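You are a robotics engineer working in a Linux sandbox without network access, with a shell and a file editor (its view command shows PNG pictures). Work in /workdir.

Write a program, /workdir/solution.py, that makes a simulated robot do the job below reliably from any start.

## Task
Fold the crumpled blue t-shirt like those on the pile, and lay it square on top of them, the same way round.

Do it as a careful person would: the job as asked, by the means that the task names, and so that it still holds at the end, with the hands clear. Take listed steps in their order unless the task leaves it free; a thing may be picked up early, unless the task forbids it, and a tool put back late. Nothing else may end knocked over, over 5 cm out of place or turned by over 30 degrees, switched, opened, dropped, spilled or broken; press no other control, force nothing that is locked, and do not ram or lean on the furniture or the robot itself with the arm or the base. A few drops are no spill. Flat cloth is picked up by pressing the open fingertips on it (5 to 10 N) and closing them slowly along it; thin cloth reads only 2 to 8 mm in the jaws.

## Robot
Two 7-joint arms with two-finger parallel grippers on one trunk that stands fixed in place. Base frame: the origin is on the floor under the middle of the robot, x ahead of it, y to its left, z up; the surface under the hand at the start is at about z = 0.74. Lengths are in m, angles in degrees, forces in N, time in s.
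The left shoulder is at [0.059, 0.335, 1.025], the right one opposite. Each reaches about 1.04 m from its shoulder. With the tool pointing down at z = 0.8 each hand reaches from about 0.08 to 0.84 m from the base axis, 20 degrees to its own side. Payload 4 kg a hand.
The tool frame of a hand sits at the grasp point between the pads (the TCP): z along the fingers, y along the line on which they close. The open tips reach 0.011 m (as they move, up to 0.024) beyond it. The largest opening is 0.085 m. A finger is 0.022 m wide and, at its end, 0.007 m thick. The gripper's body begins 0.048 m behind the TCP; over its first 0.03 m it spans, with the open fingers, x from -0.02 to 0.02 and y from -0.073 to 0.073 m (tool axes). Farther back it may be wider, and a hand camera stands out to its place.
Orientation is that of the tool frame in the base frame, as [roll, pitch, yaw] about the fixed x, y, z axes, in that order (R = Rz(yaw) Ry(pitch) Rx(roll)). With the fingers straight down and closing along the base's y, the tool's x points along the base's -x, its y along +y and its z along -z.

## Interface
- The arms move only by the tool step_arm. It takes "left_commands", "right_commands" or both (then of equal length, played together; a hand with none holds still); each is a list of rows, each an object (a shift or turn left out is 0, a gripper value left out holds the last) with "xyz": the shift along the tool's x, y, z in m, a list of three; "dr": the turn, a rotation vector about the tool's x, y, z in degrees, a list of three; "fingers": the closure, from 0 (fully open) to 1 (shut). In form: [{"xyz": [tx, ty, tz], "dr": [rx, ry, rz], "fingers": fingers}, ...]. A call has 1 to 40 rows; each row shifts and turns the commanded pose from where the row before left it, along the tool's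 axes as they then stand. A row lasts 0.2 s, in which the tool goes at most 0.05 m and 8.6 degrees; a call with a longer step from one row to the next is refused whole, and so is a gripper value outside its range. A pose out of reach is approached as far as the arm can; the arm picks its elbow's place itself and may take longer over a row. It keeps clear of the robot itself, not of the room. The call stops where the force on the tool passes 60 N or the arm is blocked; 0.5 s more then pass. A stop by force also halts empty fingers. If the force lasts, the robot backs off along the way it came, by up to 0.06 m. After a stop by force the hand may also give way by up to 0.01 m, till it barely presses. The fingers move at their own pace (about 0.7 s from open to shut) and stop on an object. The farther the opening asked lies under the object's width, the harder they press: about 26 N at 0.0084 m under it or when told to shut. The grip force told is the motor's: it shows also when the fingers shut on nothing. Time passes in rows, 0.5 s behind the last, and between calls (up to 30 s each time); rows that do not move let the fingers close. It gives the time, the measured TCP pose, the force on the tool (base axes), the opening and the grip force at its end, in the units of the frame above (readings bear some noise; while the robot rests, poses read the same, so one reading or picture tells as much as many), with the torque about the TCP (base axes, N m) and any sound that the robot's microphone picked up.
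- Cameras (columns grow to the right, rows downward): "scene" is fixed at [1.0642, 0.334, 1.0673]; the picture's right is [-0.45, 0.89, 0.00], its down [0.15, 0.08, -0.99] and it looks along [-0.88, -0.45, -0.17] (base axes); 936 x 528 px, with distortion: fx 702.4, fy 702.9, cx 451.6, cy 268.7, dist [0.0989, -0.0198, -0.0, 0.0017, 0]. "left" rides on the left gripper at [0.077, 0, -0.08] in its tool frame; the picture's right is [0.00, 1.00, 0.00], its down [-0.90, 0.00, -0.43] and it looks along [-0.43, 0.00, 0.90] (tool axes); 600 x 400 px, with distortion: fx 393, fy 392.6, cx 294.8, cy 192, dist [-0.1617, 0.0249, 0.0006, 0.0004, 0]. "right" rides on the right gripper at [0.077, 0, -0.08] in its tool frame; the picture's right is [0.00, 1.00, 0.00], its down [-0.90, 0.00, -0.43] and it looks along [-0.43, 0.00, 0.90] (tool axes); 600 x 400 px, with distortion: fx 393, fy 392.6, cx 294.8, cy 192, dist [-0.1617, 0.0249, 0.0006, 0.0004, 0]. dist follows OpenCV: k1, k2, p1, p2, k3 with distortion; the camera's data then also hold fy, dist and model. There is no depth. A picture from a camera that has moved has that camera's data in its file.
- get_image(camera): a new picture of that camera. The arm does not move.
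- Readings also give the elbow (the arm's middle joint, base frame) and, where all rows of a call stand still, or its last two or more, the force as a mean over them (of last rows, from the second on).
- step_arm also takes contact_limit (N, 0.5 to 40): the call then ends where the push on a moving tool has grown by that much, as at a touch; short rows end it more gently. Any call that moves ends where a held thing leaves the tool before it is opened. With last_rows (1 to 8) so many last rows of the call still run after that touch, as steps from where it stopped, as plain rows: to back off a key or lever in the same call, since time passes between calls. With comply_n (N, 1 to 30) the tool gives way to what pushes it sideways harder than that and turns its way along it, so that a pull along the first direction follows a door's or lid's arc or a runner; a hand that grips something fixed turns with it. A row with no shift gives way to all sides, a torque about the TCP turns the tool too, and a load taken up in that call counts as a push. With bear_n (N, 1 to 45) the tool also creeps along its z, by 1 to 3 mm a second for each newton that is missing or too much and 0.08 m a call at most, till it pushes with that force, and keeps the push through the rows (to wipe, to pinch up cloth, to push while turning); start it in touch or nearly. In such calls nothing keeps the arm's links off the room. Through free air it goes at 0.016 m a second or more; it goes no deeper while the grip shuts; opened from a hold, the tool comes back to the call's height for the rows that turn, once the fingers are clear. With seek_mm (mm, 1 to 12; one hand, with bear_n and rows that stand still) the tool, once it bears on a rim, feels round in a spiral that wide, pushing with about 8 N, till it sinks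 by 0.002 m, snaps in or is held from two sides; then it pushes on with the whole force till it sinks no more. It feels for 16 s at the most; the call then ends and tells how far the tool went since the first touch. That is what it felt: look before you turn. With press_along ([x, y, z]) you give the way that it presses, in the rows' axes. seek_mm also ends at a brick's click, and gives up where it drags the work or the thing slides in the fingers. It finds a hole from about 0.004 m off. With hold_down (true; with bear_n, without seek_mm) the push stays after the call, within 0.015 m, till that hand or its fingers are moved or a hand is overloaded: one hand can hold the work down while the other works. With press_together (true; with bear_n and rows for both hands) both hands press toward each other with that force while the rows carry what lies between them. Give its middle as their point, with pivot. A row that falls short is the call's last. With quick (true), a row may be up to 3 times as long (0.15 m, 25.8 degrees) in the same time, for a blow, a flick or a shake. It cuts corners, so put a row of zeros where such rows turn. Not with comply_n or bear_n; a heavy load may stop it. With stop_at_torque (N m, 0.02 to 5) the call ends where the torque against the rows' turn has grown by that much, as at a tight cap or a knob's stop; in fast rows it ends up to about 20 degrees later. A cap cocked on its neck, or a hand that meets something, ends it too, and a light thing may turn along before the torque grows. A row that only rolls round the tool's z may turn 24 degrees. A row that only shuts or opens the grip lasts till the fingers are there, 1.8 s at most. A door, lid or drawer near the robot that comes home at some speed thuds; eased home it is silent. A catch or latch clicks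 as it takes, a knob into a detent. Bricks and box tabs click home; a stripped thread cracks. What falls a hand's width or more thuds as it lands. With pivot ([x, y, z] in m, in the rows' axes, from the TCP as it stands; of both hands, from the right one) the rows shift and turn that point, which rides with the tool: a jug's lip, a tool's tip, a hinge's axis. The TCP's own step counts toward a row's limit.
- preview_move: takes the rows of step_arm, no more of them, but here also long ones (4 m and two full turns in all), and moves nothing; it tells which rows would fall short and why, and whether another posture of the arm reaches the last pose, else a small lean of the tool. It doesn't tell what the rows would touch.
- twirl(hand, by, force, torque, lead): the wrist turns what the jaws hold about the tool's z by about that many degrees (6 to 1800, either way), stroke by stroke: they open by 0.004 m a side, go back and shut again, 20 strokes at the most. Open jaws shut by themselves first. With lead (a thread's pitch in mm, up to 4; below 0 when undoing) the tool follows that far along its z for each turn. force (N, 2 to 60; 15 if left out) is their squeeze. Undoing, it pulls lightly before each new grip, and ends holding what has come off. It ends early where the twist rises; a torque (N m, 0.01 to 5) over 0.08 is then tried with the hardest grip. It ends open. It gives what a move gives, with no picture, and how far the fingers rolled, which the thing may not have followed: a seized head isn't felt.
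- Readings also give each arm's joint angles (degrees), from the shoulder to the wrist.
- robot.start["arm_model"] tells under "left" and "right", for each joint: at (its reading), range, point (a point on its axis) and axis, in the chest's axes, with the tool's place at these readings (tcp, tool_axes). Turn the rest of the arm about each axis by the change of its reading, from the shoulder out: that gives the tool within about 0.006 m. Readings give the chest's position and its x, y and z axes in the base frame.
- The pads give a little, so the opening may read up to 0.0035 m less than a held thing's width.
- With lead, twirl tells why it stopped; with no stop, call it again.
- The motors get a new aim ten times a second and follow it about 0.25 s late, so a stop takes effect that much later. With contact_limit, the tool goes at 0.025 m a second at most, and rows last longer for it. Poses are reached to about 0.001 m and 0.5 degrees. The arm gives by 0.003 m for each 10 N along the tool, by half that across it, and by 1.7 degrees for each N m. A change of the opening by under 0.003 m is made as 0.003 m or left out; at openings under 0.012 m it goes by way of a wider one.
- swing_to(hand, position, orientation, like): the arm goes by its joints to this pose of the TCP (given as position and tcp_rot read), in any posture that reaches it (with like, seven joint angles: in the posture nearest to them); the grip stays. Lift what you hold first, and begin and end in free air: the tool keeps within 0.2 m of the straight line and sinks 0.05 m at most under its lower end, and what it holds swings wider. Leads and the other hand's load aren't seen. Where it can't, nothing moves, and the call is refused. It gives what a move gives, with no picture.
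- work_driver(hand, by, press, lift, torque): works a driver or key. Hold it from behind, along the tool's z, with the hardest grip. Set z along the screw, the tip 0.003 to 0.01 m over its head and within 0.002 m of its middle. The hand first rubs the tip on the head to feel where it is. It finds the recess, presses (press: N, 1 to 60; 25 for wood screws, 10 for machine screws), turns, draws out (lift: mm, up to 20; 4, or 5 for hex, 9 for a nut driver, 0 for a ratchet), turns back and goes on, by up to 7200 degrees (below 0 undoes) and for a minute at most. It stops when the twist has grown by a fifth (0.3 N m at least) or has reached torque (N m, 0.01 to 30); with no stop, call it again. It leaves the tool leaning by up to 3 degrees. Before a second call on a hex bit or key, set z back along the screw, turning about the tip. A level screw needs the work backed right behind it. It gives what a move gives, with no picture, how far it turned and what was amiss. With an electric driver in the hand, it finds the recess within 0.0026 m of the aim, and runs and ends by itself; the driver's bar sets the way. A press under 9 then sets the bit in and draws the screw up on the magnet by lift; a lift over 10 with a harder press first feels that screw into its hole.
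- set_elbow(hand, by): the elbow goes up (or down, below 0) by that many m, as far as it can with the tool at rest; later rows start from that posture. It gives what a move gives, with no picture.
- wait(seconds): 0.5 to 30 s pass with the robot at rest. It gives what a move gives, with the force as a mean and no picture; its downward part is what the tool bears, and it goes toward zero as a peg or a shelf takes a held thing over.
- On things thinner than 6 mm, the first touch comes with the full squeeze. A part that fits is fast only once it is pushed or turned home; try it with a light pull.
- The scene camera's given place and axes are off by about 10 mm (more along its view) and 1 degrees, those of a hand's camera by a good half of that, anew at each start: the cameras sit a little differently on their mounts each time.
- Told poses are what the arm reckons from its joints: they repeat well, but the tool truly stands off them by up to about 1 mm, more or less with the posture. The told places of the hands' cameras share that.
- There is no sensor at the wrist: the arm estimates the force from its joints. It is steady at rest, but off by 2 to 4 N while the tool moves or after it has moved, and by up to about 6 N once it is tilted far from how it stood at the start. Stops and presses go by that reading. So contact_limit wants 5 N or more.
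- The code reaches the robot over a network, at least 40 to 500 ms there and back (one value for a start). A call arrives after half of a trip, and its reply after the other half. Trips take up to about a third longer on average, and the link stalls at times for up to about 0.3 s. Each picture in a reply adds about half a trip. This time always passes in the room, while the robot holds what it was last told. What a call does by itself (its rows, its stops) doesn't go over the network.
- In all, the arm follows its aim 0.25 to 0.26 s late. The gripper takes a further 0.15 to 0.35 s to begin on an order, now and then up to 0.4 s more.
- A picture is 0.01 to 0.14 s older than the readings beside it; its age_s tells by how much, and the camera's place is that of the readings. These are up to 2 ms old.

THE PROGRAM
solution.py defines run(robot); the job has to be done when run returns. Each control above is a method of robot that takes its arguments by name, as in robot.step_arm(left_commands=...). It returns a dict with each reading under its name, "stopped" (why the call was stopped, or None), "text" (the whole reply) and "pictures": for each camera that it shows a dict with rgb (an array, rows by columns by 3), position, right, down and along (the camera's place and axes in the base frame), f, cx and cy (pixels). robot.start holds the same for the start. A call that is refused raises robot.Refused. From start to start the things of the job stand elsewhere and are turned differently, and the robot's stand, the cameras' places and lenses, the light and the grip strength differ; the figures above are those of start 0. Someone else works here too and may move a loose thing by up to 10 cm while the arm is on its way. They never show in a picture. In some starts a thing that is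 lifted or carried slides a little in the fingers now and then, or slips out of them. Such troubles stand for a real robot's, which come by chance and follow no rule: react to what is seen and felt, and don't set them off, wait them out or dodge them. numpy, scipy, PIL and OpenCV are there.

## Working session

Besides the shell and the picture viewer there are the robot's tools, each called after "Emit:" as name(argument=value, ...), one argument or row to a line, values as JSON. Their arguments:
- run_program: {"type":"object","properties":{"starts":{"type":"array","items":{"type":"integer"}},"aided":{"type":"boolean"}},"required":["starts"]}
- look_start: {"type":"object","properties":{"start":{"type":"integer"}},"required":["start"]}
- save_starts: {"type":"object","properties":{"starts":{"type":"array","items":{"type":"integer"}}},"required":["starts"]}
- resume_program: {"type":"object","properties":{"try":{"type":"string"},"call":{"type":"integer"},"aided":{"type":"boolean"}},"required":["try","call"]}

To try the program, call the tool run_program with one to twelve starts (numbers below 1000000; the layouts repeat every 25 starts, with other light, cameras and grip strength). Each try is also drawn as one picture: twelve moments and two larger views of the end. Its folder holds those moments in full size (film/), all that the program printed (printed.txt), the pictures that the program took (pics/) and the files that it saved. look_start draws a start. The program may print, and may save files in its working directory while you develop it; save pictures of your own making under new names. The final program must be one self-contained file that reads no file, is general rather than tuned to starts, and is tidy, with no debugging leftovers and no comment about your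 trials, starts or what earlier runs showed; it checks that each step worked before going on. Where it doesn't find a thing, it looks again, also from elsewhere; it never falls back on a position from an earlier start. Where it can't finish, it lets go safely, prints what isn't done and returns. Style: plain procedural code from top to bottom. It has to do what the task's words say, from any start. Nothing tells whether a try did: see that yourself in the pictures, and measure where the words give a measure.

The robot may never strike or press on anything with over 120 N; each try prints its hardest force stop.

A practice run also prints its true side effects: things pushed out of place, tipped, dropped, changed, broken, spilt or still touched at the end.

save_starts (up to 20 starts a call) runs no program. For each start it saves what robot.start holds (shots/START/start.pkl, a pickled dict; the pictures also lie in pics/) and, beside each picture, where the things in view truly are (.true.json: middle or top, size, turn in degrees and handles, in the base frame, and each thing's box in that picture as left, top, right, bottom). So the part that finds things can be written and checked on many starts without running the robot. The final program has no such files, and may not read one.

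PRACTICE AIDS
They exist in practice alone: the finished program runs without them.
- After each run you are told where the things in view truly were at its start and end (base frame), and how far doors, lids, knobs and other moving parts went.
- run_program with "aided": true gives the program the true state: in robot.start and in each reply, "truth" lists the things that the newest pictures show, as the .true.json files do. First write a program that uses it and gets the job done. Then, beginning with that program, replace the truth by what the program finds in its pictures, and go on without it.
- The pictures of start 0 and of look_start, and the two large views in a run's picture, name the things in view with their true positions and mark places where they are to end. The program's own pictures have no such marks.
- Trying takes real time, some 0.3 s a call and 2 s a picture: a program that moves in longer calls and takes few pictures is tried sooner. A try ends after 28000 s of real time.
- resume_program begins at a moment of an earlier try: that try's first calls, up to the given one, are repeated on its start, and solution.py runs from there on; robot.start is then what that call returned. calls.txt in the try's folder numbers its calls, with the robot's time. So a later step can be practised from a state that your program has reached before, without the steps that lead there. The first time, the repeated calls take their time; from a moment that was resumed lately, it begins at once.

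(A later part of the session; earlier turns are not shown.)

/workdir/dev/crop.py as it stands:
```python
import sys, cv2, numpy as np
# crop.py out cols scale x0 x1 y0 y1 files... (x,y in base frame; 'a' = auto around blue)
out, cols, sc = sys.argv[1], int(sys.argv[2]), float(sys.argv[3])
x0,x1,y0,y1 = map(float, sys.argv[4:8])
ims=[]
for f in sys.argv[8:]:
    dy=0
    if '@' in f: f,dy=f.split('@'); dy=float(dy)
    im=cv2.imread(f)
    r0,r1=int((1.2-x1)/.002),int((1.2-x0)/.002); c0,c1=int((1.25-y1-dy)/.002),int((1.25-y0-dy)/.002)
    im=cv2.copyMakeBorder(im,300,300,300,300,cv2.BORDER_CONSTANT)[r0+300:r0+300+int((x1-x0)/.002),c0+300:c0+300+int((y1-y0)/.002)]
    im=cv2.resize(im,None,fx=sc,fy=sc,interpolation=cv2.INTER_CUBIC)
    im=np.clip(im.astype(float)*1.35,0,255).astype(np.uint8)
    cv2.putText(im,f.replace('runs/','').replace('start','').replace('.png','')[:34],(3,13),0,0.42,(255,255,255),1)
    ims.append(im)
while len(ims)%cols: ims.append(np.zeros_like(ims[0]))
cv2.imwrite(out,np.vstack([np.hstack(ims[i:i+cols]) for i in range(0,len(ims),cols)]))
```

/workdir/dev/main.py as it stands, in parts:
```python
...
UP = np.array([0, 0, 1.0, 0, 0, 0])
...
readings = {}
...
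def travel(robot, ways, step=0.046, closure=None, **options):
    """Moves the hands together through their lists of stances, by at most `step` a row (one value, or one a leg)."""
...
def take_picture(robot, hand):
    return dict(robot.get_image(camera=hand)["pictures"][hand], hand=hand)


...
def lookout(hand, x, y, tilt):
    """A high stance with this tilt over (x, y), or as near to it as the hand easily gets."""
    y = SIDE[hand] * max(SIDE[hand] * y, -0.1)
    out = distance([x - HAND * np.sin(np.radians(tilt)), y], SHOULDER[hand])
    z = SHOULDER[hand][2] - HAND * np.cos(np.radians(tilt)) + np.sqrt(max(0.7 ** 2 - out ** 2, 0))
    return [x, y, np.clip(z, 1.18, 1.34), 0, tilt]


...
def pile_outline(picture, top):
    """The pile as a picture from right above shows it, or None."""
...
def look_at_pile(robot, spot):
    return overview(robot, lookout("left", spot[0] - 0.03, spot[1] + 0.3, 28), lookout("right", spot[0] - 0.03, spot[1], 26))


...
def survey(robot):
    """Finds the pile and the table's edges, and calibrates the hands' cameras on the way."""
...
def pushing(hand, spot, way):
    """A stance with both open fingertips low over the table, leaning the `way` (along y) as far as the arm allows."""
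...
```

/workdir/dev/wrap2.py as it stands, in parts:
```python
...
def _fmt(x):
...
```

Emit:
run_program(
  starts=[715,740,765,790,815,840,865,890,915,940,965,990],
  aided=true,
)

```text
start 715: the program ran to its end; ended at 60 s after 32 calls; force stops 0; side effects: wt pile was pushed out of place; picture: runs/027_start715/film.png
truly, at the start (base frame, m): works t-shirt middle [0.572, -0.294, 0.77], its own corners (two of the hem, then the upper outer ends) [[0.507, -0.336, 0.742], [0.585, -0.404, 0.741], [0.643, -0.24, 0.741], [0.434, -0.401, 0.741]], the middle of its top edge [0.564, -0.261, 0.742], 16% lying open; folded works t-shirt middle [0.589, -0.69, 0.789], turned -90.0 degrees; folded works t-shirt middle [0.6, -0.682, 0.769], turned -89.0 degrees; folded works t-shirt middle [0.596, -0.692, 0.749], turned -91.0 degrees
truly, at the end (base frame, m): works t-shirt middle [0.572, -0.294, 0.77], its own corners (two of the hem, then the upper outer ends) [[0.507, -0.336, 0.742], [0.585, -0.404, 0.741], [0.643, -0.24, 0.741], [0.434, -0.401, 0.741]], the middle of its top edge [0.564, -0.261, 0.742], 16% lying open

start 740: the program ran to its end; ended at 48 s after 20 calls; force stops 0; side effects: wt pile was pushed out of place; picture: runs/027_start740/film.png
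truly, at the start (base frame, m): works t-shirt middle [0.572, -0.294, 0.77], its own corners (two of the hem, then the upper outer ends) [[0.508, -0.336, 0.742], [0.585, -0.404, 0.741], [0.644, -0.24, 0.741], [0.435, -0.4, 0.741]], the middle of its top edge [0.564, -0.261, 0.742], 16% lying open; folded works t-shirt middle [0.589, -0.69, 0.789], turned -90.0 degrees; folded works t-shirt middle [0.6, -0.682, 0.769], turned -89.0 degrees; folded works t-shirt middle [0.596, -0.692, 0.749], turned -91.0 degrees
truly, at the end (base frame, m): works t-shirt middle [0.572, -0.294, 0.77], its own corners (two of the hem, then the upper outer ends) [[0.508, -0.336, 0.742], [0.585, -0.404, 0.741], [0.644, -0.24, 0.741], [0.435, -0.4, 0.741]], the middle of its top edge [0.564, -0.261, 0.742], 16% lying open

start 765: the program ran to its end; ended at 62 s after 32 calls; force stops 0; side effects: wt pile was pushed out of place; picture: runs/027_start765/film.png
truly, at the start (base frame, m): works t-shirt middle [0.572, -0.294, 0.77], its own corners (two of the hem, then the upper outer ends) [[0.507, -0.336, 0.742], [0.585, -0.404, 0.741], [0.643, -0.24, 0.741], [0.434, -0.401, 0.741]], the middle of its top edge [0.564, -0.261, 0.742], 16% lying open; folded works t-shirt middle [0.589, -0.69, 0.789], turned -90.0 degrees; folded works t-shirt middle [0.6, -0.682, 0.769], turned -89.0 degrees
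truly, at the end (base frame, m): works t-shirt middle [0.572, -0.294, 0.77], its own corners (two of the hem, then the upper outer ends) [[0.507, -0.336, 0.742], [0.585, -0.404, 0.741], [0.643, -0.24, 0.741], [0.434, -0.401, 0.741]], the middle of its top edge [0.564, -0.261, 0.742], 16% lying open

start 790: the program ran to its end; ended at 61 s after 32 calls; force stops 0; side effects: wt pile was pushed out of place; picture: runs/027_start790/film.png
truly, at the start (base frame, m): works t-shirt middle [0.572, -0.294, 0.77], its own corners (two of the hem, then the upper outer ends) [[0.508, -0.336, 0.742], [0.585, -0.404, 0.741], [0.644, -0.24, 0.741], [0.435, -0.4, 0.741]], the middle of its top edge [0.564, -0.261, 0.742], 16% lying open; folded works t-shirt middle [0.589, -0.69, 0.789], turned -90.0 degrees; folded works t-shirt middle [0.6, -0.682, 0.769], turned -89.0 degrees; folded works t-shirt middle [0.596, -0.692, 0.749], turned -91.0 degrees
truly, at the end (base frame, m): works t-shirt middle [0.572, -0.294, 0.77], its own corners (two of the hem, then the upper outer ends) [[0.508, -0.336, 0.742], [0.585, -0.404, 0.741], [0.644, -0.24, 0.741], [0.435, -0.4, 0.741]], the middle of its top edge [0.564, -0.261, 0.742], 16% lying open

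start 815: the program ran to its end; ended at 70 s after 32 calls; force stops 0; side effects: wt pile was pushed out of place; picture: runs/027_start815/film.png
truly, at the start (base frame, m): works t-shirt middle [0.572, -0.294, 0.77], its own corners (two of the hem, then the upper outer ends) [[0.508, -0.336, 0.742], [0.585, -0.404, 0.741], [0.644, -0.24, 0.741], [0.435, -0.4, 0.741]], the middle of its top edge [0.564, -0.261, 0.742], 16% lying open; folded works t-shirt middle [0.589, -0.69, 0.789], turned -90.0 degrees; folded works t-shirt middle [0.6, -0.682, 0.769], turned -89.0 degrees; folded works t-shirt middle [0.596, -0.692, 0.749], turned -91.0 degrees
truly, at the end (base frame, m): works t-shirt middle [0.572, -0.294, 0.77], its own corners (two of the hem, then the upper outer ends) [[0.508, -0.336, 0.742], [0.585, -0.404, 0.741], [0.644, -0.24, 0.741], [0.435, -0.4, 0.741]], the middle of its top edge [0.564, -0.261, 0.742], 16% lying open

start 840: the program ran to its end; ended at 63 s after 32 calls; force stops 0; side effects: wt pile was pushed out of place; picture: runs/027_start840/film.png
truly, at the start (base frame, m): works t-shirt middle [0.572, -0.294, 0.77], its own corners (two of the hem, then the upper outer ends) [[0.508, -0.336, 0.742], [0.585, -0.404, 0.741], [0.644, -0.24, 0.741], [0.435, -0.4, 0.741]], the middle of its top edge [0.564, -0.261, 0.742], 16% lying open; folded works t-shirt middle [0.589, -0.69, 0.789], turned -90.0 degrees; folded works t-shirt middle [0.6, -0.682, 0.769], turned -89.0 degrees; folded works t-shirt middle [0.596, -0.692, 0.749], turned -91.0 degrees
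truly, at the end (base frame, m): works t-shirt middle [0.572, -0.294, 0.77], its own corners (two of the hem, then the upper outer ends) [[0.508, -0.336, 0.742], [0.585, -0.404, 0.741], [0.644, -0.24, 0.741], [0.435, -0.4, 0.741]], the middle of its top edge [0.564, -0.261, 0.742], 16% lying open

start 865: the program ran to its end; ended at 58 s after 32 calls; force stops 0; side effects: wt pile was pushed out of place; picture: runs/027_start865/film.png
truly, at the start (base frame, m): works t-shirt middle [0.572, -0.294, 0.77], its own corners (two of the hem, then the upper outer ends) [[0.507, -0.336, 0.742], [0.585, -0.404, 0.741], [0.643, -0.24, 0.741], [0.434, -0.401, 0.741]], the middle of its top edge [0.564, -0.261, 0.742], 16% lying open; folded works t-shirt middle [0.589, -0.69, 0.789], turned -90.0 degrees; folded works t-shirt middle [0.6, -0.682, 0.769], turned -89.0 degrees; folded works t-shirt middle [0.596, -0.692, 0.749], turned -91.0 degrees
truly, at the end (base frame, m): works t-shirt middle [0.572, -0.294, 0.77], its own corners (two of the hem, then the upper outer ends) [[0.507, -0.336, 0.742], [0.585, -0.404, 0.741], [0.643, -0.24, 0.741], [0.434, -0.401, 0.741]], the middle of its top edge [0.564, -0.261, 0.742], 16% lying open

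start 890: the program ran to its end; ended at 54 s after 20 calls; force stops 0; side effects: wt pile was pushed out of place; picture: runs/027_start890/film.png
truly, at the start (base frame, m): works t-shirt middle [0.572, -0.294, 0.77], its own corners (two of the hem, then the upper outer ends) [[0.508, -0.336, 0.742], [0.585, -0.404, 0.741], [0.644, -0.24, 0.741], [0.435, -0.4, 0.741]], the middle of its top edge [0.564, -0.261, 0.742], 16% lying open; folded works t-shirt middle [0.589, -0.69, 0.789], turned -90.0 degrees; folded works t-shirt middle [0.6, -0.682, 0.769], turned -89.0 degrees
truly, at the end (base frame, m): works t-shirt middle [0.572, -0.294, 0.77], its own corners (two of the hem, then the upper outer ends) [[0.508, -0.336, 0.742], [0.585, -0.404, 0.741], [0.644, -0.24, 0.741], [0.435, -0.4, 0.741]], the middle of its top edge [0.564, -0.261, 0.742], 16% lying open

start 915: the program ran to its end; ended at 65 s after 32 calls; force stops 0; side effects: wt pile was pushed out of place; picture: runs/027_start915/film.png
truly, at the start (base frame, m): works t-shirt middle [0.572, -0.294, 0.77], its own corners (two of the hem, then the upper outer ends) [[0.508, -0.336, 0.742], [0.585, -0.404, 0.741], [0.644, -0.24, 0.741], [0.435, -0.4, 0.741]], the middle of its top edge [0.564, -0.261, 0.742], 16% lying open; folded works t-shirt middle [0.589, -0.69, 0.789], turned -90.0 degrees; folded works t-shirt middle [0.6, -0.682, 0.769], turned -89.0 degrees; folded works t-shirt middle [0.596, -0.692, 0.749], turned -91.0 degrees
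truly, at the end (base frame, m): works t-shirt middle [0.572, -0.294, 0.77], its own corners (two of the hem, then the upper outer ends) [[0.508, -0.336, 0.742], [0.585, -0.404, 0.741], [0.644, -0.24, 0.741], [0.435, -0.4, 0.741]], the middle of its top edge [0.564, -0.261, 0.742], 16% lying open

start 940: the program ran to its end; ended at 61 s after 32 calls; force stops 0; side effects: wt pile was pushed out of place; picture: runs/027_start940/film.png
truly, at the start (base frame, m): works t-shirt middle [0.572, -0.294, 0.77], its own corners (two of the hem, then the upper outer ends) [[0.507, -0.336, 0.742], [0.585, -0.404, 0.741], [0.643, -0.24, 0.741], [0.434, -0.401, 0.741]], the middle of its top edge [0.564, -0.261, 0.742], 16% lying open; folded works t-shirt middle [0.589, -0.69, 0.789], turned -90.0 degrees; folded works t-shirt middle [0.6, -0.682, 0.769], turned -89.0 degrees
truly, at the end (base frame, m): works t-shirt middle [0.572, -0.294, 0.77], its own corners (two of the hem, then the upper outer ends) [[0.507, -0.336, 0.742], [0.585, -0.404, 0.741], [0.643, -0.24, 0.741], [0.434, -0.401, 0.741]], the middle of its top edge [0.564, -0.261, 0.742], 16% lying open

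start 965: the program ran to its end; ended at 59 s after 32 calls; force stops 0; side effects: wt pile was pushed out of place; picture: runs/027_start965/film.png
truly, at the start (base frame, m): works t-shirt middle [0.572, -0.294, 0.77], its own corners (two of the hem, then the upper outer ends) [[0.507, -0.336, 0.742], [0.585, -0.404, 0.741], [0.643, -0.24, 0.741], [0.434, -0.401, 0.741]], the middle of its top edge [0.564, -0.261, 0.742], 16% lying open; folded works t-shirt middle [0.589, -0.69, 0.789], turned -90.0 degrees; folded works t-shirt middle [0.6, -0.682, 0.769], turned -89.0 degrees; folded works t-shirt middle [0.596, -0.692, 0.749], turned -91.0 degrees
truly, at the end (base frame, m): works t-shirt middle [0.572, -0.294, 0.77], its own corners (two of the hem, then the upper outer ends) [[0.507, -0.336, 0.742], [0.585, -0.404, 0.741], [0.643, -0.24, 0.741], [0.434, -0.401, 0.741]], the middle of its top edge [0.564, -0.261, 0.742], 16% lying open

start 990: the program ran to its end; ended at 62 s after 32 calls; force stops 0; side effects: wt pile was pushed out of place; picture: runs/027_start990/film.png
truly, at the start (base frame, m): works t-shirt middle [0.572, -0.294, 0.77], its own corners (two of the hem, then the upper outer ends) [[0.507, -0.336, 0.742], [0.585, -0.404, 0.741], [0.643, -0.24, 0.741], [0.434, -0.401, 0.741]], the middle of its top edge [0.564, -0.261, 0.742], 16% lying open
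truly, at the end (base frame, m): works t-shirt middle [0.572, -0.294, 0.77], its own corners (two of the hem, then the upper outer ends) [[0.507, -0.336, 0.742], [0.585, -0.404, 0.741], [0.643, -0.24, 0.741], [0.434, -0.401, 0.741]], the middle of its top edge [0.564, -0.261, 0.742], 16% lying open
```

```bash
cd /workdir; for d in runs/027_start{765,915,790,940,815,965,840,990,715,865,740,890}; do echo "$d $(grep -o '^kind .' $d/log.txt) $(sed -n '/^kind/,$p' $d/log.txt | grep '^   #' | sed -n '2,3p' | grep -o 'r p[^w]*' | tr '\n' ' ') $(grep 'pile_outline' $d/log.txt | tail -1 | cut -c16-130)"; done; python3 dev/crop.py dev/m.png 6 1.0 0.35 0.85 -0.85 -0.35 $(for d in runs/027_start{765,915,790,940,815,965,840,990,715,865,740,890}; do ls $d/o_*pile_outline* | tail -1; done)
```

```text
runs/027_start765 kind 0 r p[0.586, -0.873, 0.739][-90, 9, -3] F[0, 0, 0]  r p[0.585, -0.831, 0.737][-90, 6, 0] F[0, -5, 2]   None
runs/027_start915 kind 0 r p[0.584, -0.875, 0.737][-90, 8, -3] F[0, 0, 0]  r p[0.583, -0.829, 0.737][-90, 3, 0] F[-2, -3, 1]   None
runs/027_start790 kind 1 r p[0.584, -0.875, 0.736][-90, 8, -3] F[0, -1, 3]  r p[0.584, -0.832, 0.732][-91, 3, 0] F[0, -5, 2]   None
runs/027_start940 kind 1 r p[0.586, -0.875, 0.737][-90, 9, -3] F[-2, 0, 5]  r p[0.585, -0.835, 0.734][-90, 6, -1] F[0, -6, 4]   None
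runs/027_start815 kind 2 r p[0.557, -0.872, 0.736][-90, 6, 0] F[0, 0, 0]  r p[0.555, -0.83, 0.735][-90, 0, 0] F[0, -6, 2]   None
runs/027_start965 kind 2 r p[0.557, -0.874, 0.737][-90, 7, 0] F[1, -2, -1]  r p[0.555, -0.831, 0.734][-90, 0, -1] F[0, -7, 0]   None
runs/027_start840 kind 3 r p[0.585, -0.874, 0.753][-90, 19, 6] F[0, -4, 0]  r p[0.585, -0.829, 0.75][-90, 17, 8] F[-2, -2, -1]   None
runs/027_start990 kind 3 r p[0.584, -0.876, 0.749][-90, 19, 5] F[1, 0, 0]  r p[0.585, -0.83, 0.751][-90, 17, 8] F[0, -1, 0]   None
runs/027_start715 kind 4 r p[0.586, -0.875, 0.749][-90, 30, 12] F[-1, 0, 0]  r p[0.587, -0.83, 0.748][-90, 30, 12] F[0, -3, 0]   None
runs/027_start865 kind 4 r p[0.585, -0.872, 0.747][-90, 30, 12] F[1, 0, -1]  r p[0.585, -0.829, 0.749][-90, 30, 12] F[0, -2, -1]   None
runs/027_start740 kind 5 r p[0.584, -0.874, 0.74][-90, 9, -3] F[1, 0, 2]  r p[0.584, -0.833, 0.742][-90, 3, 0] F[-1, -5, 4]   {frame: [0.589, -0.591, -1.371], length: 0.354, width: 0.276, top: 0.794, logo: (-0.006, -0.001)}
runs/027_start890 kind 5 r p[0.587, -0.872, 0.739][-90, 9, -3] F[-1, 0, 0]  r p[0.585, -0.833, 0.742][-90, 3, -1] F[0, -5, 1]   {frame: [0.591, -0.591, -1.865], length: 0.356, width: 0.277, top: 0.793, logo: (-0.007, -0.001)}
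```

View /workdir/dev/m.png

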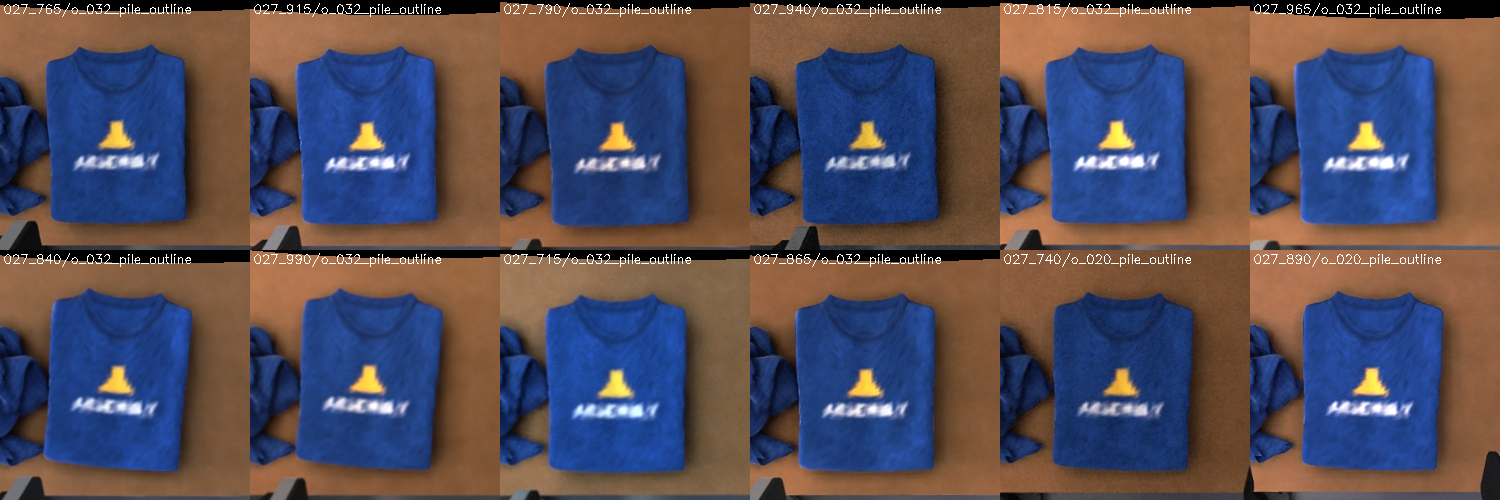

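```bash
cd /workdir && cat > dev/var_push.py <<'E'
def _variant(n):
    global _run
    def _run(robot):
        readings.update(robot.start)
        table, pile = survey(robot)
        pile.update(shift=0.0, covered=False)
        x, y = pile["frame"][:2]
        edge = y - pile["width"] / 2
        stops = [pushing("right", [x, edge + a], 1) for a in (-0.045, 0, 0.1, 0.06)]
        travel(robot, {"right": [stops[0] + 0.15 * UP], "left": [lookout("left", 0.5, 0.3, 30)]}, closure=0.0)
        travel(robot, {"right": stops + [stops[-1] + 0.15 * UP]}, [0.03, 0.015, 0.015, 0.015, 0.04])
        pile_outline(look_at_pile(robot, [x, y + 0.1])[1], pile["top"])
E
cat dev/main.py dev/wrap2.py dev/var_push.py > solution.py; python3 dev/mock2.py 15 2>&1 | tail -3| cut -c1-330; grep -n '' runs/026_start1015/calls.txt | sed -n '84,90p' | cut -c1-200; ls runs/026_start1015/film
```

```text
15 t=28 xf 0.35 [ 0.589 -0.69 ]
84:84 262.3 s get_image
85:85 266.6 s step_arm
86:86 275.1 s step_arm
87:87 279.4 s step_arm
88:88 279.7 s get_image
89:89 279.9 s get_image
90:90 282.3 s step_arm
00_0s.png
01_48s.png
02_81s.png
03_128s.png
04_186s.png
05_267s.png
06_332s.png
07_474s.png
08_661s.png
09_863s.png
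10_958s.png
11_1077s.png
```

Emit:
run_program(
  starts=[1015,715,740,765,790,815,840,865,890,915,940,965],
  aided=true,
)

```text
start 1015: the program ran to its end; ended at 43 s after 16 calls; force stops 0; side effects: wt pile was pushed out of place; picture: runs/028_start1015/film.png
truly, at the start (base frame, m): works t-shirt middle [0.572, -0.294, 0.77], its own corners (two of the hem, then the upper outer ends) [[0.507, -0.336, 0.742], [0.585, -0.404, 0.741], [0.643, -0.24, 0.741], [0.434, -0.401, 0.741]], the middle of its top edge [0.564, -0.261, 0.742], 16% lying open; folded works t-shirt middle [0.589, -0.69, 0.789], turned -90.0 degrees; folded works t-shirt middle [0.6, -0.682, 0.769], turned -89.0 degrees; folded works t-shirt middle [0.596, -0.692, 0.749], turned -91.0 degrees
truly, at the end (base frame, m): works t-shirt middle [0.572, -0.294, 0.77], its own corners (two of the hem, then the upper outer ends) [[0.507, -0.336, 0.742], [0.585, -0.404, 0.741], [0.643, -0.24, 0.741], [0.434, -0.401, 0.741]], the middle of its top edge [0.564, -0.261, 0.742], 16% lying open

start 715: the program ran to its end; ended at 45 s after 16 calls; force stops 0; side effects: wt pile was pushed out of place; picture: runs/028_start715/film.png
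truly, at the start (base frame, m): works t-shirt middle [0.572, -0.294, 0.77], its own corners (two of the hem, then the upper outer ends) [[0.507, -0.336, 0.742], [0.585, -0.404, 0.741], [0.643, -0.24, 0.741], [0.434, -0.401, 0.741]], the middle of its top edge [0.564, -0.261, 0.742], 16% lying open; folded works t-shirt middle [0.589, -0.69, 0.789], turned -90.0 degrees; folded works t-shirt middle [0.6, -0.682, 0.769], turned -89.0 degrees; folded works t-shirt middle [0.596, -0.692, 0.749], turned -91.0 degrees
truly, at the end (base frame, m): works t-shirt middle [0.572, -0.294, 0.77], its own corners (two of the hem, then the upper outer ends) [[0.507, -0.336, 0.742], [0.585, -0.404, 0.741], [0.643, -0.24, 0.741], [0.434, -0.401, 0.741]], the middle of its top edge [0.564, -0.261, 0.742], 16% lying open

start 740: the program ran to its end; ended at 46 s after 16 calls; force stops 0; side effects: wt pile was pushed out of place; picture: runs/028_start740/film.png
truly, at the start (base frame, m): works t-shirt middle [0.572, -0.294, 0.77], its own corners (two of the hem, then the upper outer ends) [[0.508, -0.336, 0.742], [0.585, -0.404, 0.741], [0.644, -0.24, 0.741], [0.435, -0.4, 0.741]], the middle of its top edge [0.564, -0.261, 0.742], 16% lying open; folded works t-shirt middle [0.589, -0.69, 0.789], turned -90.0 degrees; folded works t-shirt middle [0.6, -0.682, 0.769], turned -89.0 degrees; folded works t-shirt middle [0.596, -0.692, 0.749], turned -91.0 degrees
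truly, at the end (base frame, m): works t-shirt middle [0.572, -0.294, 0.77], its own corners (two of the hem, then the upper outer ends) [[0.508, -0.336, 0.742], [0.585, -0.404, 0.741], [0.644, -0.24, 0.741], [0.435, -0.4, 0.741]], the middle of its top edge [0.564, -0.261, 0.742], 16% lying open

start 765: the program ran to its end; ended at 45 s after 16 calls; force stops 0; side effects: wt pile was pushed out of place; picture: runs/028_start765/film.png
truly, at the start (base frame, m): works t-shirt middle [0.572, -0.294, 0.77], its own corners (two of the hem, then the upper outer ends) [[0.507, -0.336, 0.742], [0.585, -0.404, 0.741], [0.643, -0.24, 0.741], [0.434, -0.401, 0.741]], the middle of its top edge [0.564, -0.261, 0.742], 16% lying open; folded works t-shirt middle [0.589, -0.69, 0.789], turned -90.0 degrees; folded works t-shirt middle [0.6, -0.682, 0.769], turned -89.0 degrees
truly, at the end (base frame, m): works t-shirt middle [0.572, -0.294, 0.77], its own corners (two of the hem, then the upper outer ends) [[0.507, -0.336, 0.742], [0.585, -0.404, 0.741], [0.643, -0.24, 0.741], [0.434, -0.401, 0.741]], the middle of its top edge [0.564, -0.261, 0.742], 16% lying open

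start 790: the program ran to its end; ended at 41 s after 16 calls; force stops 0; side effects: wt pile was pushed out of place; picture: runs/028_start790/film.png
truly, at the start (base frame, m): works t-shirt middle [0.572, -0.294, 0.77], its own corners (two of the hem, then the upper outer ends) [[0.508, -0.336, 0.742], [0.585, -0.404, 0.741], [0.644, -0.24, 0.741], [0.435, -0.4, 0.741]], the middle of its top edge [0.564, -0.261, 0.742], 16% lying open; folded works t-shirt middle [0.589, -0.69, 0.789], turned -90.0 degrees; folded works t-shirt middle [0.6, -0.682, 0.769], turned -89.0 degrees; folded works t-shirt middle [0.596, -0.692, 0.749], turned -91.0 degrees
truly, at the end (base frame, m): works t-shirt middle [0.572, -0.294, 0.77], its own corners (two of the hem, then the upper outer ends) [[0.508, -0.336, 0.742], [0.585, -0.404, 0.741], [0.644, -0.24, 0.741], [0.435, -0.4, 0.741]], the middle of its top edge [0.564, -0.261, 0.742], 16% lying open

start 815: the program ran to its end; ended at 47 s after 16 calls; force stops 0; side effects: wt pile was pushed out of place; picture: runs/028_start815/film.png
truly, at the start (base frame, m): works t-shirt middle [0.572, -0.294, 0.77], its own corners (two of the hem, then the upper outer ends) [[0.508, -0.336, 0.742], [0.585, -0.404, 0.741], [0.644, -0.24, 0.741], [0.435, -0.4, 0.741]], the middle of its top edge [0.564, -0.261, 0.742], 16% lying open; folded works t-shirt middle [0.589, -0.69, 0.789], turned -90.0 degrees; folded works t-shirt middle [0.6, -0.682, 0.769], turned -89.0 degrees; folded works t-shirt middle [0.596, -0.692, 0.749], turned -91.0 degrees
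truly, at the end (base frame, m): works t-shirt middle [0.572, -0.294, 0.77], its own corners (two of the hem, then the upper outer ends) [[0.508, -0.336, 0.742], [0.585, -0.404, 0.741], [0.644, -0.24, 0.741], [0.435, -0.4, 0.741]], the middle of its top edge [0.564, -0.261, 0.742], 16% lying open

start 840: the program ran to its end; ended at 47 s after 16 calls; force stops 0; side effects: wt pile was pushed out of place; picture: runs/028_start840/film.png
truly, at the start (base frame, m): works t-shirt middle [0.572, -0.294, 0.77], its own corners (two of the hem, then the upper outer ends) [[0.508, -0.336, 0.742], [0.585, -0.404, 0.741], [0.644, -0.24, 0.741], [0.435, -0.4, 0.741]], the middle of its top edge [0.564, -0.261, 0.742], 16% lying open; folded works t-shirt middle [0.589, -0.69, 0.789], turned -90.0 degrees; folded works t-shirt middle [0.6, -0.682, 0.769], turned -89.0 degrees; folded works t-shirt middle [0.596, -0.692, 0.749], turned -91.0 degrees
truly, at the end (base frame, m): works t-shirt middle [0.572, -0.294, 0.77], its own corners (two of the hem, then the upper outer ends) [[0.508, -0.336, 0.742], [0.585, -0.404, 0.741], [0.644, -0.24, 0.741], [0.435, -0.4, 0.741]], the middle of its top edge [0.564, -0.261, 0.742], 16% lying open

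start 865: the program ran to its end; ended at 44 s after 16 calls; force stops 0; side effects: wt pile was pushed out of place; picture: runs/028_start865/film.png
truly, at the start (base frame, m): works t-shirt middle [0.572, -0.294, 0.77], its own corners (two of the hem, then the upper outer ends) [[0.507, -0.336, 0.742], [0.585, -0.404, 0.741], [0.643, -0.24, 0.741], [0.434, -0.401, 0.741]], the middle of its top edge [0.564, -0.261, 0.742], 16% lying open; folded works t-shirt middle [0.589, -0.69, 0.789], turned -90.0 degrees; folded works t-shirt middle [0.6, -0.682, 0.769], turned -89.0 degrees; folded works t-shirt middle [0.596, -0.692, 0.749], turned -91.0 degrees
truly, at the end (base frame, m): works t-shirt middle [0.572, -0.294, 0.77], its own corners (two of the hem, then the upper outer ends) [[0.507, -0.336, 0.742], [0.585, -0.404, 0.741], [0.643, -0.24, 0.741], [0.434, -0.401, 0.741]], the middle of its top edge [0.564, -0.261, 0.742], 16% lying open

start 890: the program ran to its end; ended at 48 s after 16 calls; force stops 0; side effects: wt pile was pushed out of place; picture: runs/028_start890/film.png
truly, at the start (base frame, m): works t-shirt middle [0.572, -0.294, 0.77], its own corners (two of the hem, then the upper outer ends) [[0.508, -0.336, 0.742], [0.585, -0.404, 0.741], [0.644, -0.24, 0.741], [0.435, -0.4, 0.741]], the middle of its top edge [0.564, -0.261, 0.742], 16% lying open; folded works t-shirt middle [0.589, -0.69, 0.789], turned -90.0 degrees; folded works t-shirt middle [0.6, -0.682, 0.769], turned -89.0 degrees
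truly, at the end (base frame, m): works t-shirt middle [0.572, -0.294, 0.77], its own corners (two of the hem, then the upper outer ends) [[0.508, -0.336, 0.742], [0.585, -0.404, 0.741], [0.644, -0.24, 0.741], [0.435, -0.4, 0.741]], the middle of its top edge [0.564, -0.261, 0.742], 16% lying open

start 915: the program ran to its end; ended at 49 s after 16 calls; force stops 0; side effects: wt pile was pushed out of place; picture: runs/028_start915/film.png
truly, at the start (base frame, m): works t-shirt middle [0.572, -0.294, 0.77], its own corners (two of the hem, then the upper outer ends) [[0.508, -0.336, 0.742], [0.585, -0.404, 0.741], [0.644, -0.24, 0.741], [0.435, -0.4, 0.741]], the middle of its top edge [0.564, -0.261, 0.742], 16% lying open; folded works t-shirt middle [0.589, -0.69, 0.789], turned -90.0 degrees; folded works t-shirt middle [0.6, -0.682, 0.769], turned -89.0 degrees; folded works t-shirt middle [0.596, -0.692, 0.749], turned -91.0 degrees
truly, at the end (base frame, m): works t-shirt middle [0.572, -0.294, 0.77], its own corners (two of the hem, then the upper outer ends) [[0.508, -0.336, 0.742], [0.585, -0.404, 0.741], [0.644, -0.24, 0.741], [0.435, -0.4, 0.741]], the middle of its top edge [0.564, -0.261, 0.742], 16% lying open

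start 940: the program ran to its end; ended at 44 s after 16 calls; force stops 0; side effects: wt pile was pushed out of place; picture: runs/028_start940/film.png
truly, at the start (base frame, m): works t-shirt middle [0.572, -0.294, 0.77], its own corners (two of the hem, then the upper outer ends) [[0.507, -0.336, 0.742], [0.585, -0.404, 0.741], [0.643, -0.24, 0.741], [0.434, -0.401, 0.741]], the middle of its top edge [0.564, -0.261, 0.742], 16% lying open; folded works t-shirt middle [0.589, -0.69, 0.789], turned -90.0 degrees; folded works t-shirt middle [0.6, -0.682, 0.769], turned -89.0 degrees
truly, at the end (base frame, m): works t-shirt middle [0.572, -0.294, 0.77], its own corners (two of the hem, then the upper outer ends) [[0.507, -0.336, 0.742], [0.585, -0.404, 0.741], [0.643, -0.24, 0.741], [0.434, -0.401, 0.741]], the middle of its top edge [0.564, -0.261, 0.742], 16% lying open

start 965: the program ran to its end; ended at 42 s after 16 calls; force stops 0; side effects: wt pile was pushed out of place; picture: runs/028_start965/film.png
truly, at the start (base frame, m): works t-shirt middle [0.572, -0.294, 0.77], its own corners (two of the hem, then the upper outer ends) [[0.507, -0.336, 0.742], [0.585, -0.404, 0.741], [0.643, -0.24, 0.741], [0.434, -0.401, 0.741]], the middle of its top edge [0.564, -0.261, 0.742], 16% lying open; folded works t-shirt middle [0.589, -0.69, 0.789], turned -90.0 degrees; folded works t-shirt middle [0.6, -0.682, 0.769], turned -89.0 degrees; folded works t-shirt middle [0.596, -0.692, 0.749], turned -91.0 degrees
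truly, at the end (base frame, m): works t-shirt middle [0.572, -0.294, 0.77], its own corners (two of the hem, then the upper outer ends) [[0.507, -0.336, 0.742], [0.585, -0.404, 0.741], [0.643, -0.24, 0.741], [0.434, -0.401, 0.741]], the middle of its top edge [0.564, -0.261, 0.742], 16% lying open
```

```bash
cd /workdir; python3 dev/crop.py dev/m.png 6 0.8 0.35 0.85 -0.85 -0.35 $(for d in runs/028_*; do ls $d/o_*pile_outline* | tail -1; done); grep -h '^   #13 ' runs/028_*/log.txt | cut -c1-150
```

```text
   #13 step_ t=38.2 dt=5.1 real=9 r p[0.585, -0.771, 0.881][-90, 0, 0] F[0, 0, 0] w0.0852 q[-32, 62, 33, 31, -29, 90, -41] 
   #13 step_ t=40.4 dt=5.2 real=8 r p[0.586, -0.767, 0.882][-90, 3, 4] F[-1, -1, 0] w0.0851 q[-35, 62, 28, 30, -30, 90, -40] 
   #13 step_ t=40.9 dt=6.1 real=10 r p[0.584, -0.768, 0.883][-90, 3, 5] F[1, -1, 0] w0.0851 q[-35, 63, 32, 29, -33, 92, -39] 
   #13 step_ t=41.3 dt=5.9 real=9 r p[0.585, -0.77, 0.883][-90, 3, 4] F[0, 0, 0] w0.0851 q[-35, 63, 30, 29, -32, 91, -39] 
   #13 step_ t=37.4 dt=5.2 real=8 r p[0.582, -0.77, 0.884][-90, 3, 5] F[0, -2, -1] w0.0852 q[-36, 62, 29, 29, -31, 92, -39] 
   #13 step_ t=40.9 dt=5.4 real=7 r p[0.586, -0.768, 0.883][-90, 3, 4] F[0, 0, 0] w0.0851 q[-35, 62, 29, 30, -30, 91, -39] 
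   #13 step_ t=41.4 dt=5.2 real=9 r p[0.584, -0.767, 0.883][-90, 3, 5] F[0, 0, -2] w0.0851 q[-35, 63, 30, 29, -32, 92, -39] 
   #13 step_ t=39.1 dt=5.9 real=10 r p[0.586, -0.767, 0.883][-90, 3, 4] F[0, 0, -2] w0.0851 q[-35, 62, 31, 31, -33, 91, -39] 
   #13 step_ t=43.0 dt=5.4 real=9 r p[0.586, -0.768, 0.883][-90, 3, 4] F[0, 0, 0] w0.0851 q[-35, 62, 29, 30, -31, 91, -39] 
   #13 step_ t=43.2 dt=6.0 real=8 r p[0.585, -0.767, 0.882][-90, 3, 5] F[0, 0, 0] w0.0852 q[-35, 63, 30, 28, -31, 92, -40] 
   #13 step_ t=39.3 dt=5.9 real=7 r p[0.586, -0.77, 0.883][-90, 4, 4] F[0, 1, 0] w0.0852 q[-36, 62, 29, 30, -31, 91, -39] 
   #13 step_ t=37.0 dt=5.1 real=10 r p[0.586, -0.768, 0.883][-90, 3, 4] F[1, 0, -1] w0.0851 q[-35, 62, 30, 30, -32, 91, -39] 
```

View /workdir/dev/m.png

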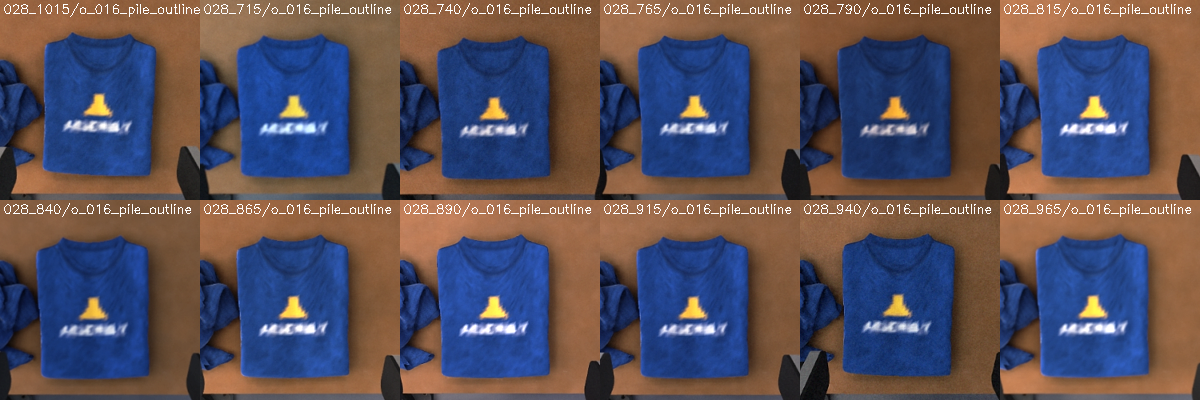

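View /workdir/runs/026_start1015/film/05_267s.png

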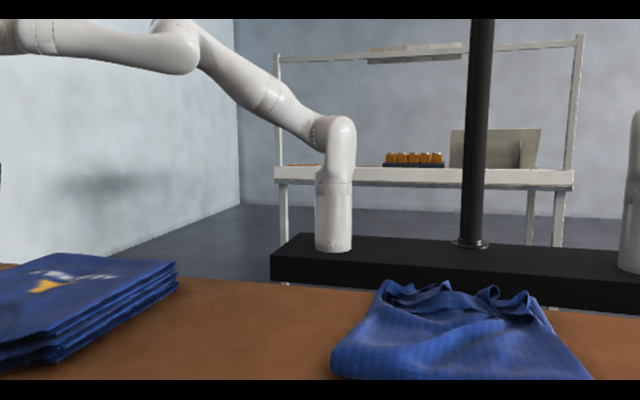

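```bash
cd /workdir && grep '< survey' runs/026_start1015/log.txt; cat > dev/var_push.py <<'E'
def _variant(n):
    global _run
    def _run(robot):
        readings.update(robot.start)
        x, y, push = 0.586, -0.692, 0.302
        edge = y - 0.276 / 2
        stops = [pushing("right", [x, edge + a], 1) for a in [-0.045, *np.linspace(0, push, 4), push - 0.04]]
        print([_fmt(s) for s in stops])
        travel(robot, {"right": stops + [stops[-1] + 0.15 * UP]}, [0.03] + [0.015] * 5 + [0.04])
        pile_outline(look_at_pile(robot, [x, y + push])[1], 0.793)
E
cat dev/main.py dev/wrap2.py dev/var_push.py > solution.py
```

```text
< survey ({front: 0.352, back: 1.040, right: -1.102, left: 0.292}, {frame: [0.586, -0.692, 0.942], length: 0.354, width: 0.276, top: 0.793, logo: (-0.006, 0.000)})
```

Emit:
resume_program(
  try="026_start1015",
  call=85,
  aided=true,
)

```text
start 1015: the program ran to its end; ended at 280 s after 4 calls; force stops 0; side effects: wt pile was pushed out of place; wt pile was pushed out of place; picture: runs/029_start1015/film.png
truly, at the start (base frame, m): works t-shirt middle [0.572, -0.294, 0.77], its own corners (two of the hem, then the upper outer ends) [[0.507, -0.336, 0.742], [0.585, -0.404, 0.741], [0.643, -0.24, 0.741], [0.434, -0.401, 0.741]], the middle of its top edge [0.564, -0.261, 0.742], 16% lying open; folded works t-shirt middle [0.589, -0.69, 0.789], turned -90.0 degrees; folded works t-shirt middle [0.6, -0.682, 0.769], turned -89.0 degrees; folded works t-shirt middle [0.596, -0.692, 0.749], turned -91.0 degrees
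truly, at the end (base frame, m): works t-shirt middle [0.52, -0.046, 0.754], its own corners (two of the hem, then the upper outer ends) [[0.452, 0.018, 0.799], [0.431, -0.065, 0.794], [0.445, -0.104, 0.749], [0.46, -0.013, 0.748]], the middle of its top edge [0.342, -0.049, 0.741], 27% lying open
```

```bash
cd /workdir; cut -c1-400 runs/029_start1015/log.txt; ls runs/029_start1015/film
```

```text
tune None
['[0.586, -0.875, 0.737, -90.0, 6.0, 0.0]', '[0.586, -0.83, 0.737, -90.0, 6.0, 0.0]', '[0.586, -0.729, 0.735, -90.0, 0.0, 14.0]', '[0.586, -0.629, 0.736, -90.0, 0.0, 20.0]', '[0.586, -0.528, 0.736, -90.0, 0.0, 20.0]', '[0.586, -0.568, 0.736, -90.0, 0.0, 20.0]']
   #1 step_ t=274.5 dt=7.9 real=13 r p[0.586, -0.568, 0.887][-90, 0, 20] F[0, -1, 0] w0.0852 q[-19, 55, 38, 55, -43, 94, -38] 
   #2 step_ t=278.8 dt=4.3 real=3 l p[0.556, -0.089, 1.18][0, 28, 0] F[2, 0, 0] w0.0848 q[50, 35, 0, 35, 21, 91, -47] r p[0.558, -0.389, 1.328][0, 26, 0] F[2, -1, 0] w0.0852 q[4, 15, 28, 36, -16, 104, 12] 
  truth [('works ', [0.52, -0.046, 0.754], None, None, [[0.669, -0.194, 0.762], [0.661, 0.1, 0.751], [0.349, 0.083, 0.752], [0.344, -0.162, 0.75]], 0.809, [0.342, -0.049, 0.741])]
< pile_outline {frame: [0.584, -0.444, -2.465], length: 0.347, width: 0.347, top: 0.793, logo: (-0.006, 0.041)}
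mounts {left: [0.0, 0.0, 0.0, 0.0, 0.0, 0.0], right: [0.0, 0.0, 0.0, 0.0, 0.0, 0.0]}
00_0s.png
01_22s.png
02_43s.png
03_64s.png
04_89s.png
05_105s.png
06_128s.png
07_147s.png
08_176s.png
09_209s.png
10_237s.png
11_280s.png
```

View /workdir/runs/029_start1015/film.png

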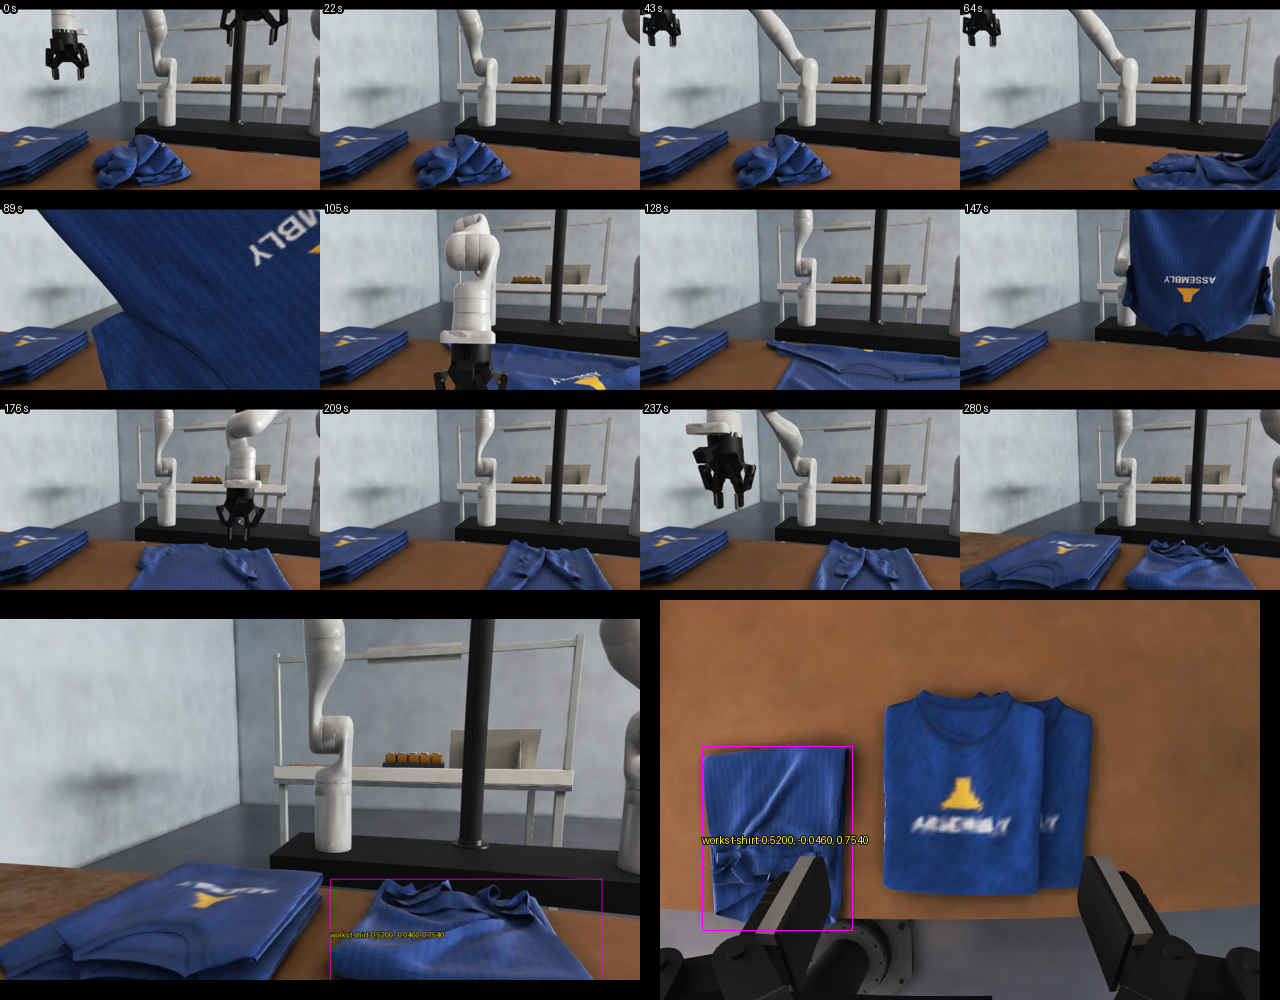

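```bash
cd /workdir && cat > dev/var_push.py <<'E'
def _variant(n):
    global _run
    def _run(robot):
        readings.update(robot.start)
        x, y, push = 0.586, -0.692, 0.302
        edge = y - 0.276 / 2
        stops = [pushing("right", [x, edge + a], 1) for a in [-0.045, *np.linspace(0, push, 4), push - 0.04]]
        def shot(k):
            cv2.imwrite("s_%d.png" % k, take_picture(robot, "right")["rgb"][:, :, ::-1])
        shot(0)
        travel(robot, {"right": stops[:2]}, [0.03, 0.015]); shot(1)
        for k in (2, 3, 4):
            travel(robot, {"right": [(stops[k - 1] + stops[k]) / 2]}, 0.015); shot(2 * k - 2)
            travel(robot, {"right": [stops[k]]}, 0.015); shot(2 * k - 1)
        travel(robot, {"right": [stops[-1], stops[-1] + 0.15 * UP]}, [0.015, 0.04])
        pile_outline(look_at_pile(robot, [x, y + push])[1], 0.793)
E
cat dev/main.py dev/wrap2.py dev/var_push.py > solution.py
```

```text
(no output)
```

Emit:
resume_program(
  try="026_start1015",
  call=85,
  aided=true,
)

```text
start 1015: the program ran to its end; ended at 279 s after 12 calls; force stops 0; side effects: wt pile was pushed out of place; wt pile is still touched; picture: runs/030_start1015/film.png
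truly, at the start (base frame, m): works t-shirt middle [0.572, -0.294, 0.77], its own corners (two of the hem, then the upper outer ends) [[0.507, -0.336, 0.742], [0.585, -0.404, 0.741], [0.643, -0.24, 0.741], [0.434, -0.401, 0.741]], the middle of its top edge [0.564, -0.261, 0.742], 16% lying open; folded works t-shirt middle [0.589, -0.69, 0.789], turned -90.0 degrees; folded works t-shirt middle [0.6, -0.682, 0.769], turned -89.0 degrees; folded works t-shirt middle [0.596, -0.692, 0.749], turned -91.0 degrees
truly, at the end (base frame, m): works t-shirt middle [0.52, -0.046, 0.754], its own corners (two of the hem, then the upper outer ends) [[0.452, 0.018, 0.799], [0.431, -0.065, 0.794], [0.445, -0.104, 0.749], [0.46, -0.013, 0.748]], the middle of its top edge [0.342, -0.049, 0.741], 27% lying open; folded works t-shirt middle [0.594, -0.469, 0.749], turned -92.0 degrees; folded works t-shirt middle [0.587, -0.443, 0.789], turned -91.0 degrees; folded works t-shirt middle [0.598, -0.439, 0.769], turned -90.0 degrees
EXC Setback('stopped in row 4 (right hand): the arm was blocked; the commanded pose is now the measured one')
```

```bash
cd /workdir && cut -c1-300 runs/030_start1015/log.txt | head -9; python3 - <<'E'
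import cv2,numpy as np,glob
fs=sorted(glob.glob('runs/030_start1015/s_*.png')); ims=[cv2.resize(cv2.imread(f),None,fx=.75,fy=.75) for f in fs]
while len(ims)%3: ims.append(ims[0]*0)
cv2.imwrite('dev/m.png',np.vstack([np.hstack(ims[i:i+3]) for i in range(0,len(ims),3)]))
E
```

```text
tune None
   #2 step_ t=269.5 dt=2.9 real=4 r p[0.585, -0.83, 0.737][-90, 6, 0] F[0, -4, 0] w0.0852 q[-35, 74, 41, 36, -45, 74, -30] 
   #4 step_ t=271.4 dt=1.9 real=5 r p[0.586, -0.782, 0.741][-90, 3, 7] F[0, -8, 5] w0.0856 q[-35, 74, 39, 32, -45, 83, -33] 
   #6 step_ t=273.2 dt=1.8 real=5 r p[0.587, -0.735, 0.741][-90, 1, 13] F[0, -13, 10] w0.0864 q[-34, 75, 37, 30, -45, 89, -36] 
   #8 step_ t=275.0 dt=1.8 real=6 r p[0.586, -0.684, 0.742][-90, 0, 17] F[1, -18, 20] w0.0868 q[-29, 72, 37, 41, -47, 88, -34] 
   #10 step_ t=276.9 dt=1.9 real=3 r p[0.587, -0.634, 0.743][-90, 0, 20] F[1, -23, 28] w0.0880 q[-26, 69, 35, 49, -47, 85, -33] 
   #12 step_ t=279.3 dt=2.4 real=5 r p[0.587, -0.587, 0.746][-90, 0, 19] F[0, -1, 3] w0.0880 q[-20, 64, 35, 61, -46, 79, -31] ['stops so far: 1', 'stopped in row 4 (right hand): the arm was blocked; the commanded pose is now the measured one']
Traceback (most recent call last):
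  File "solution.py", line 1000, in run
```

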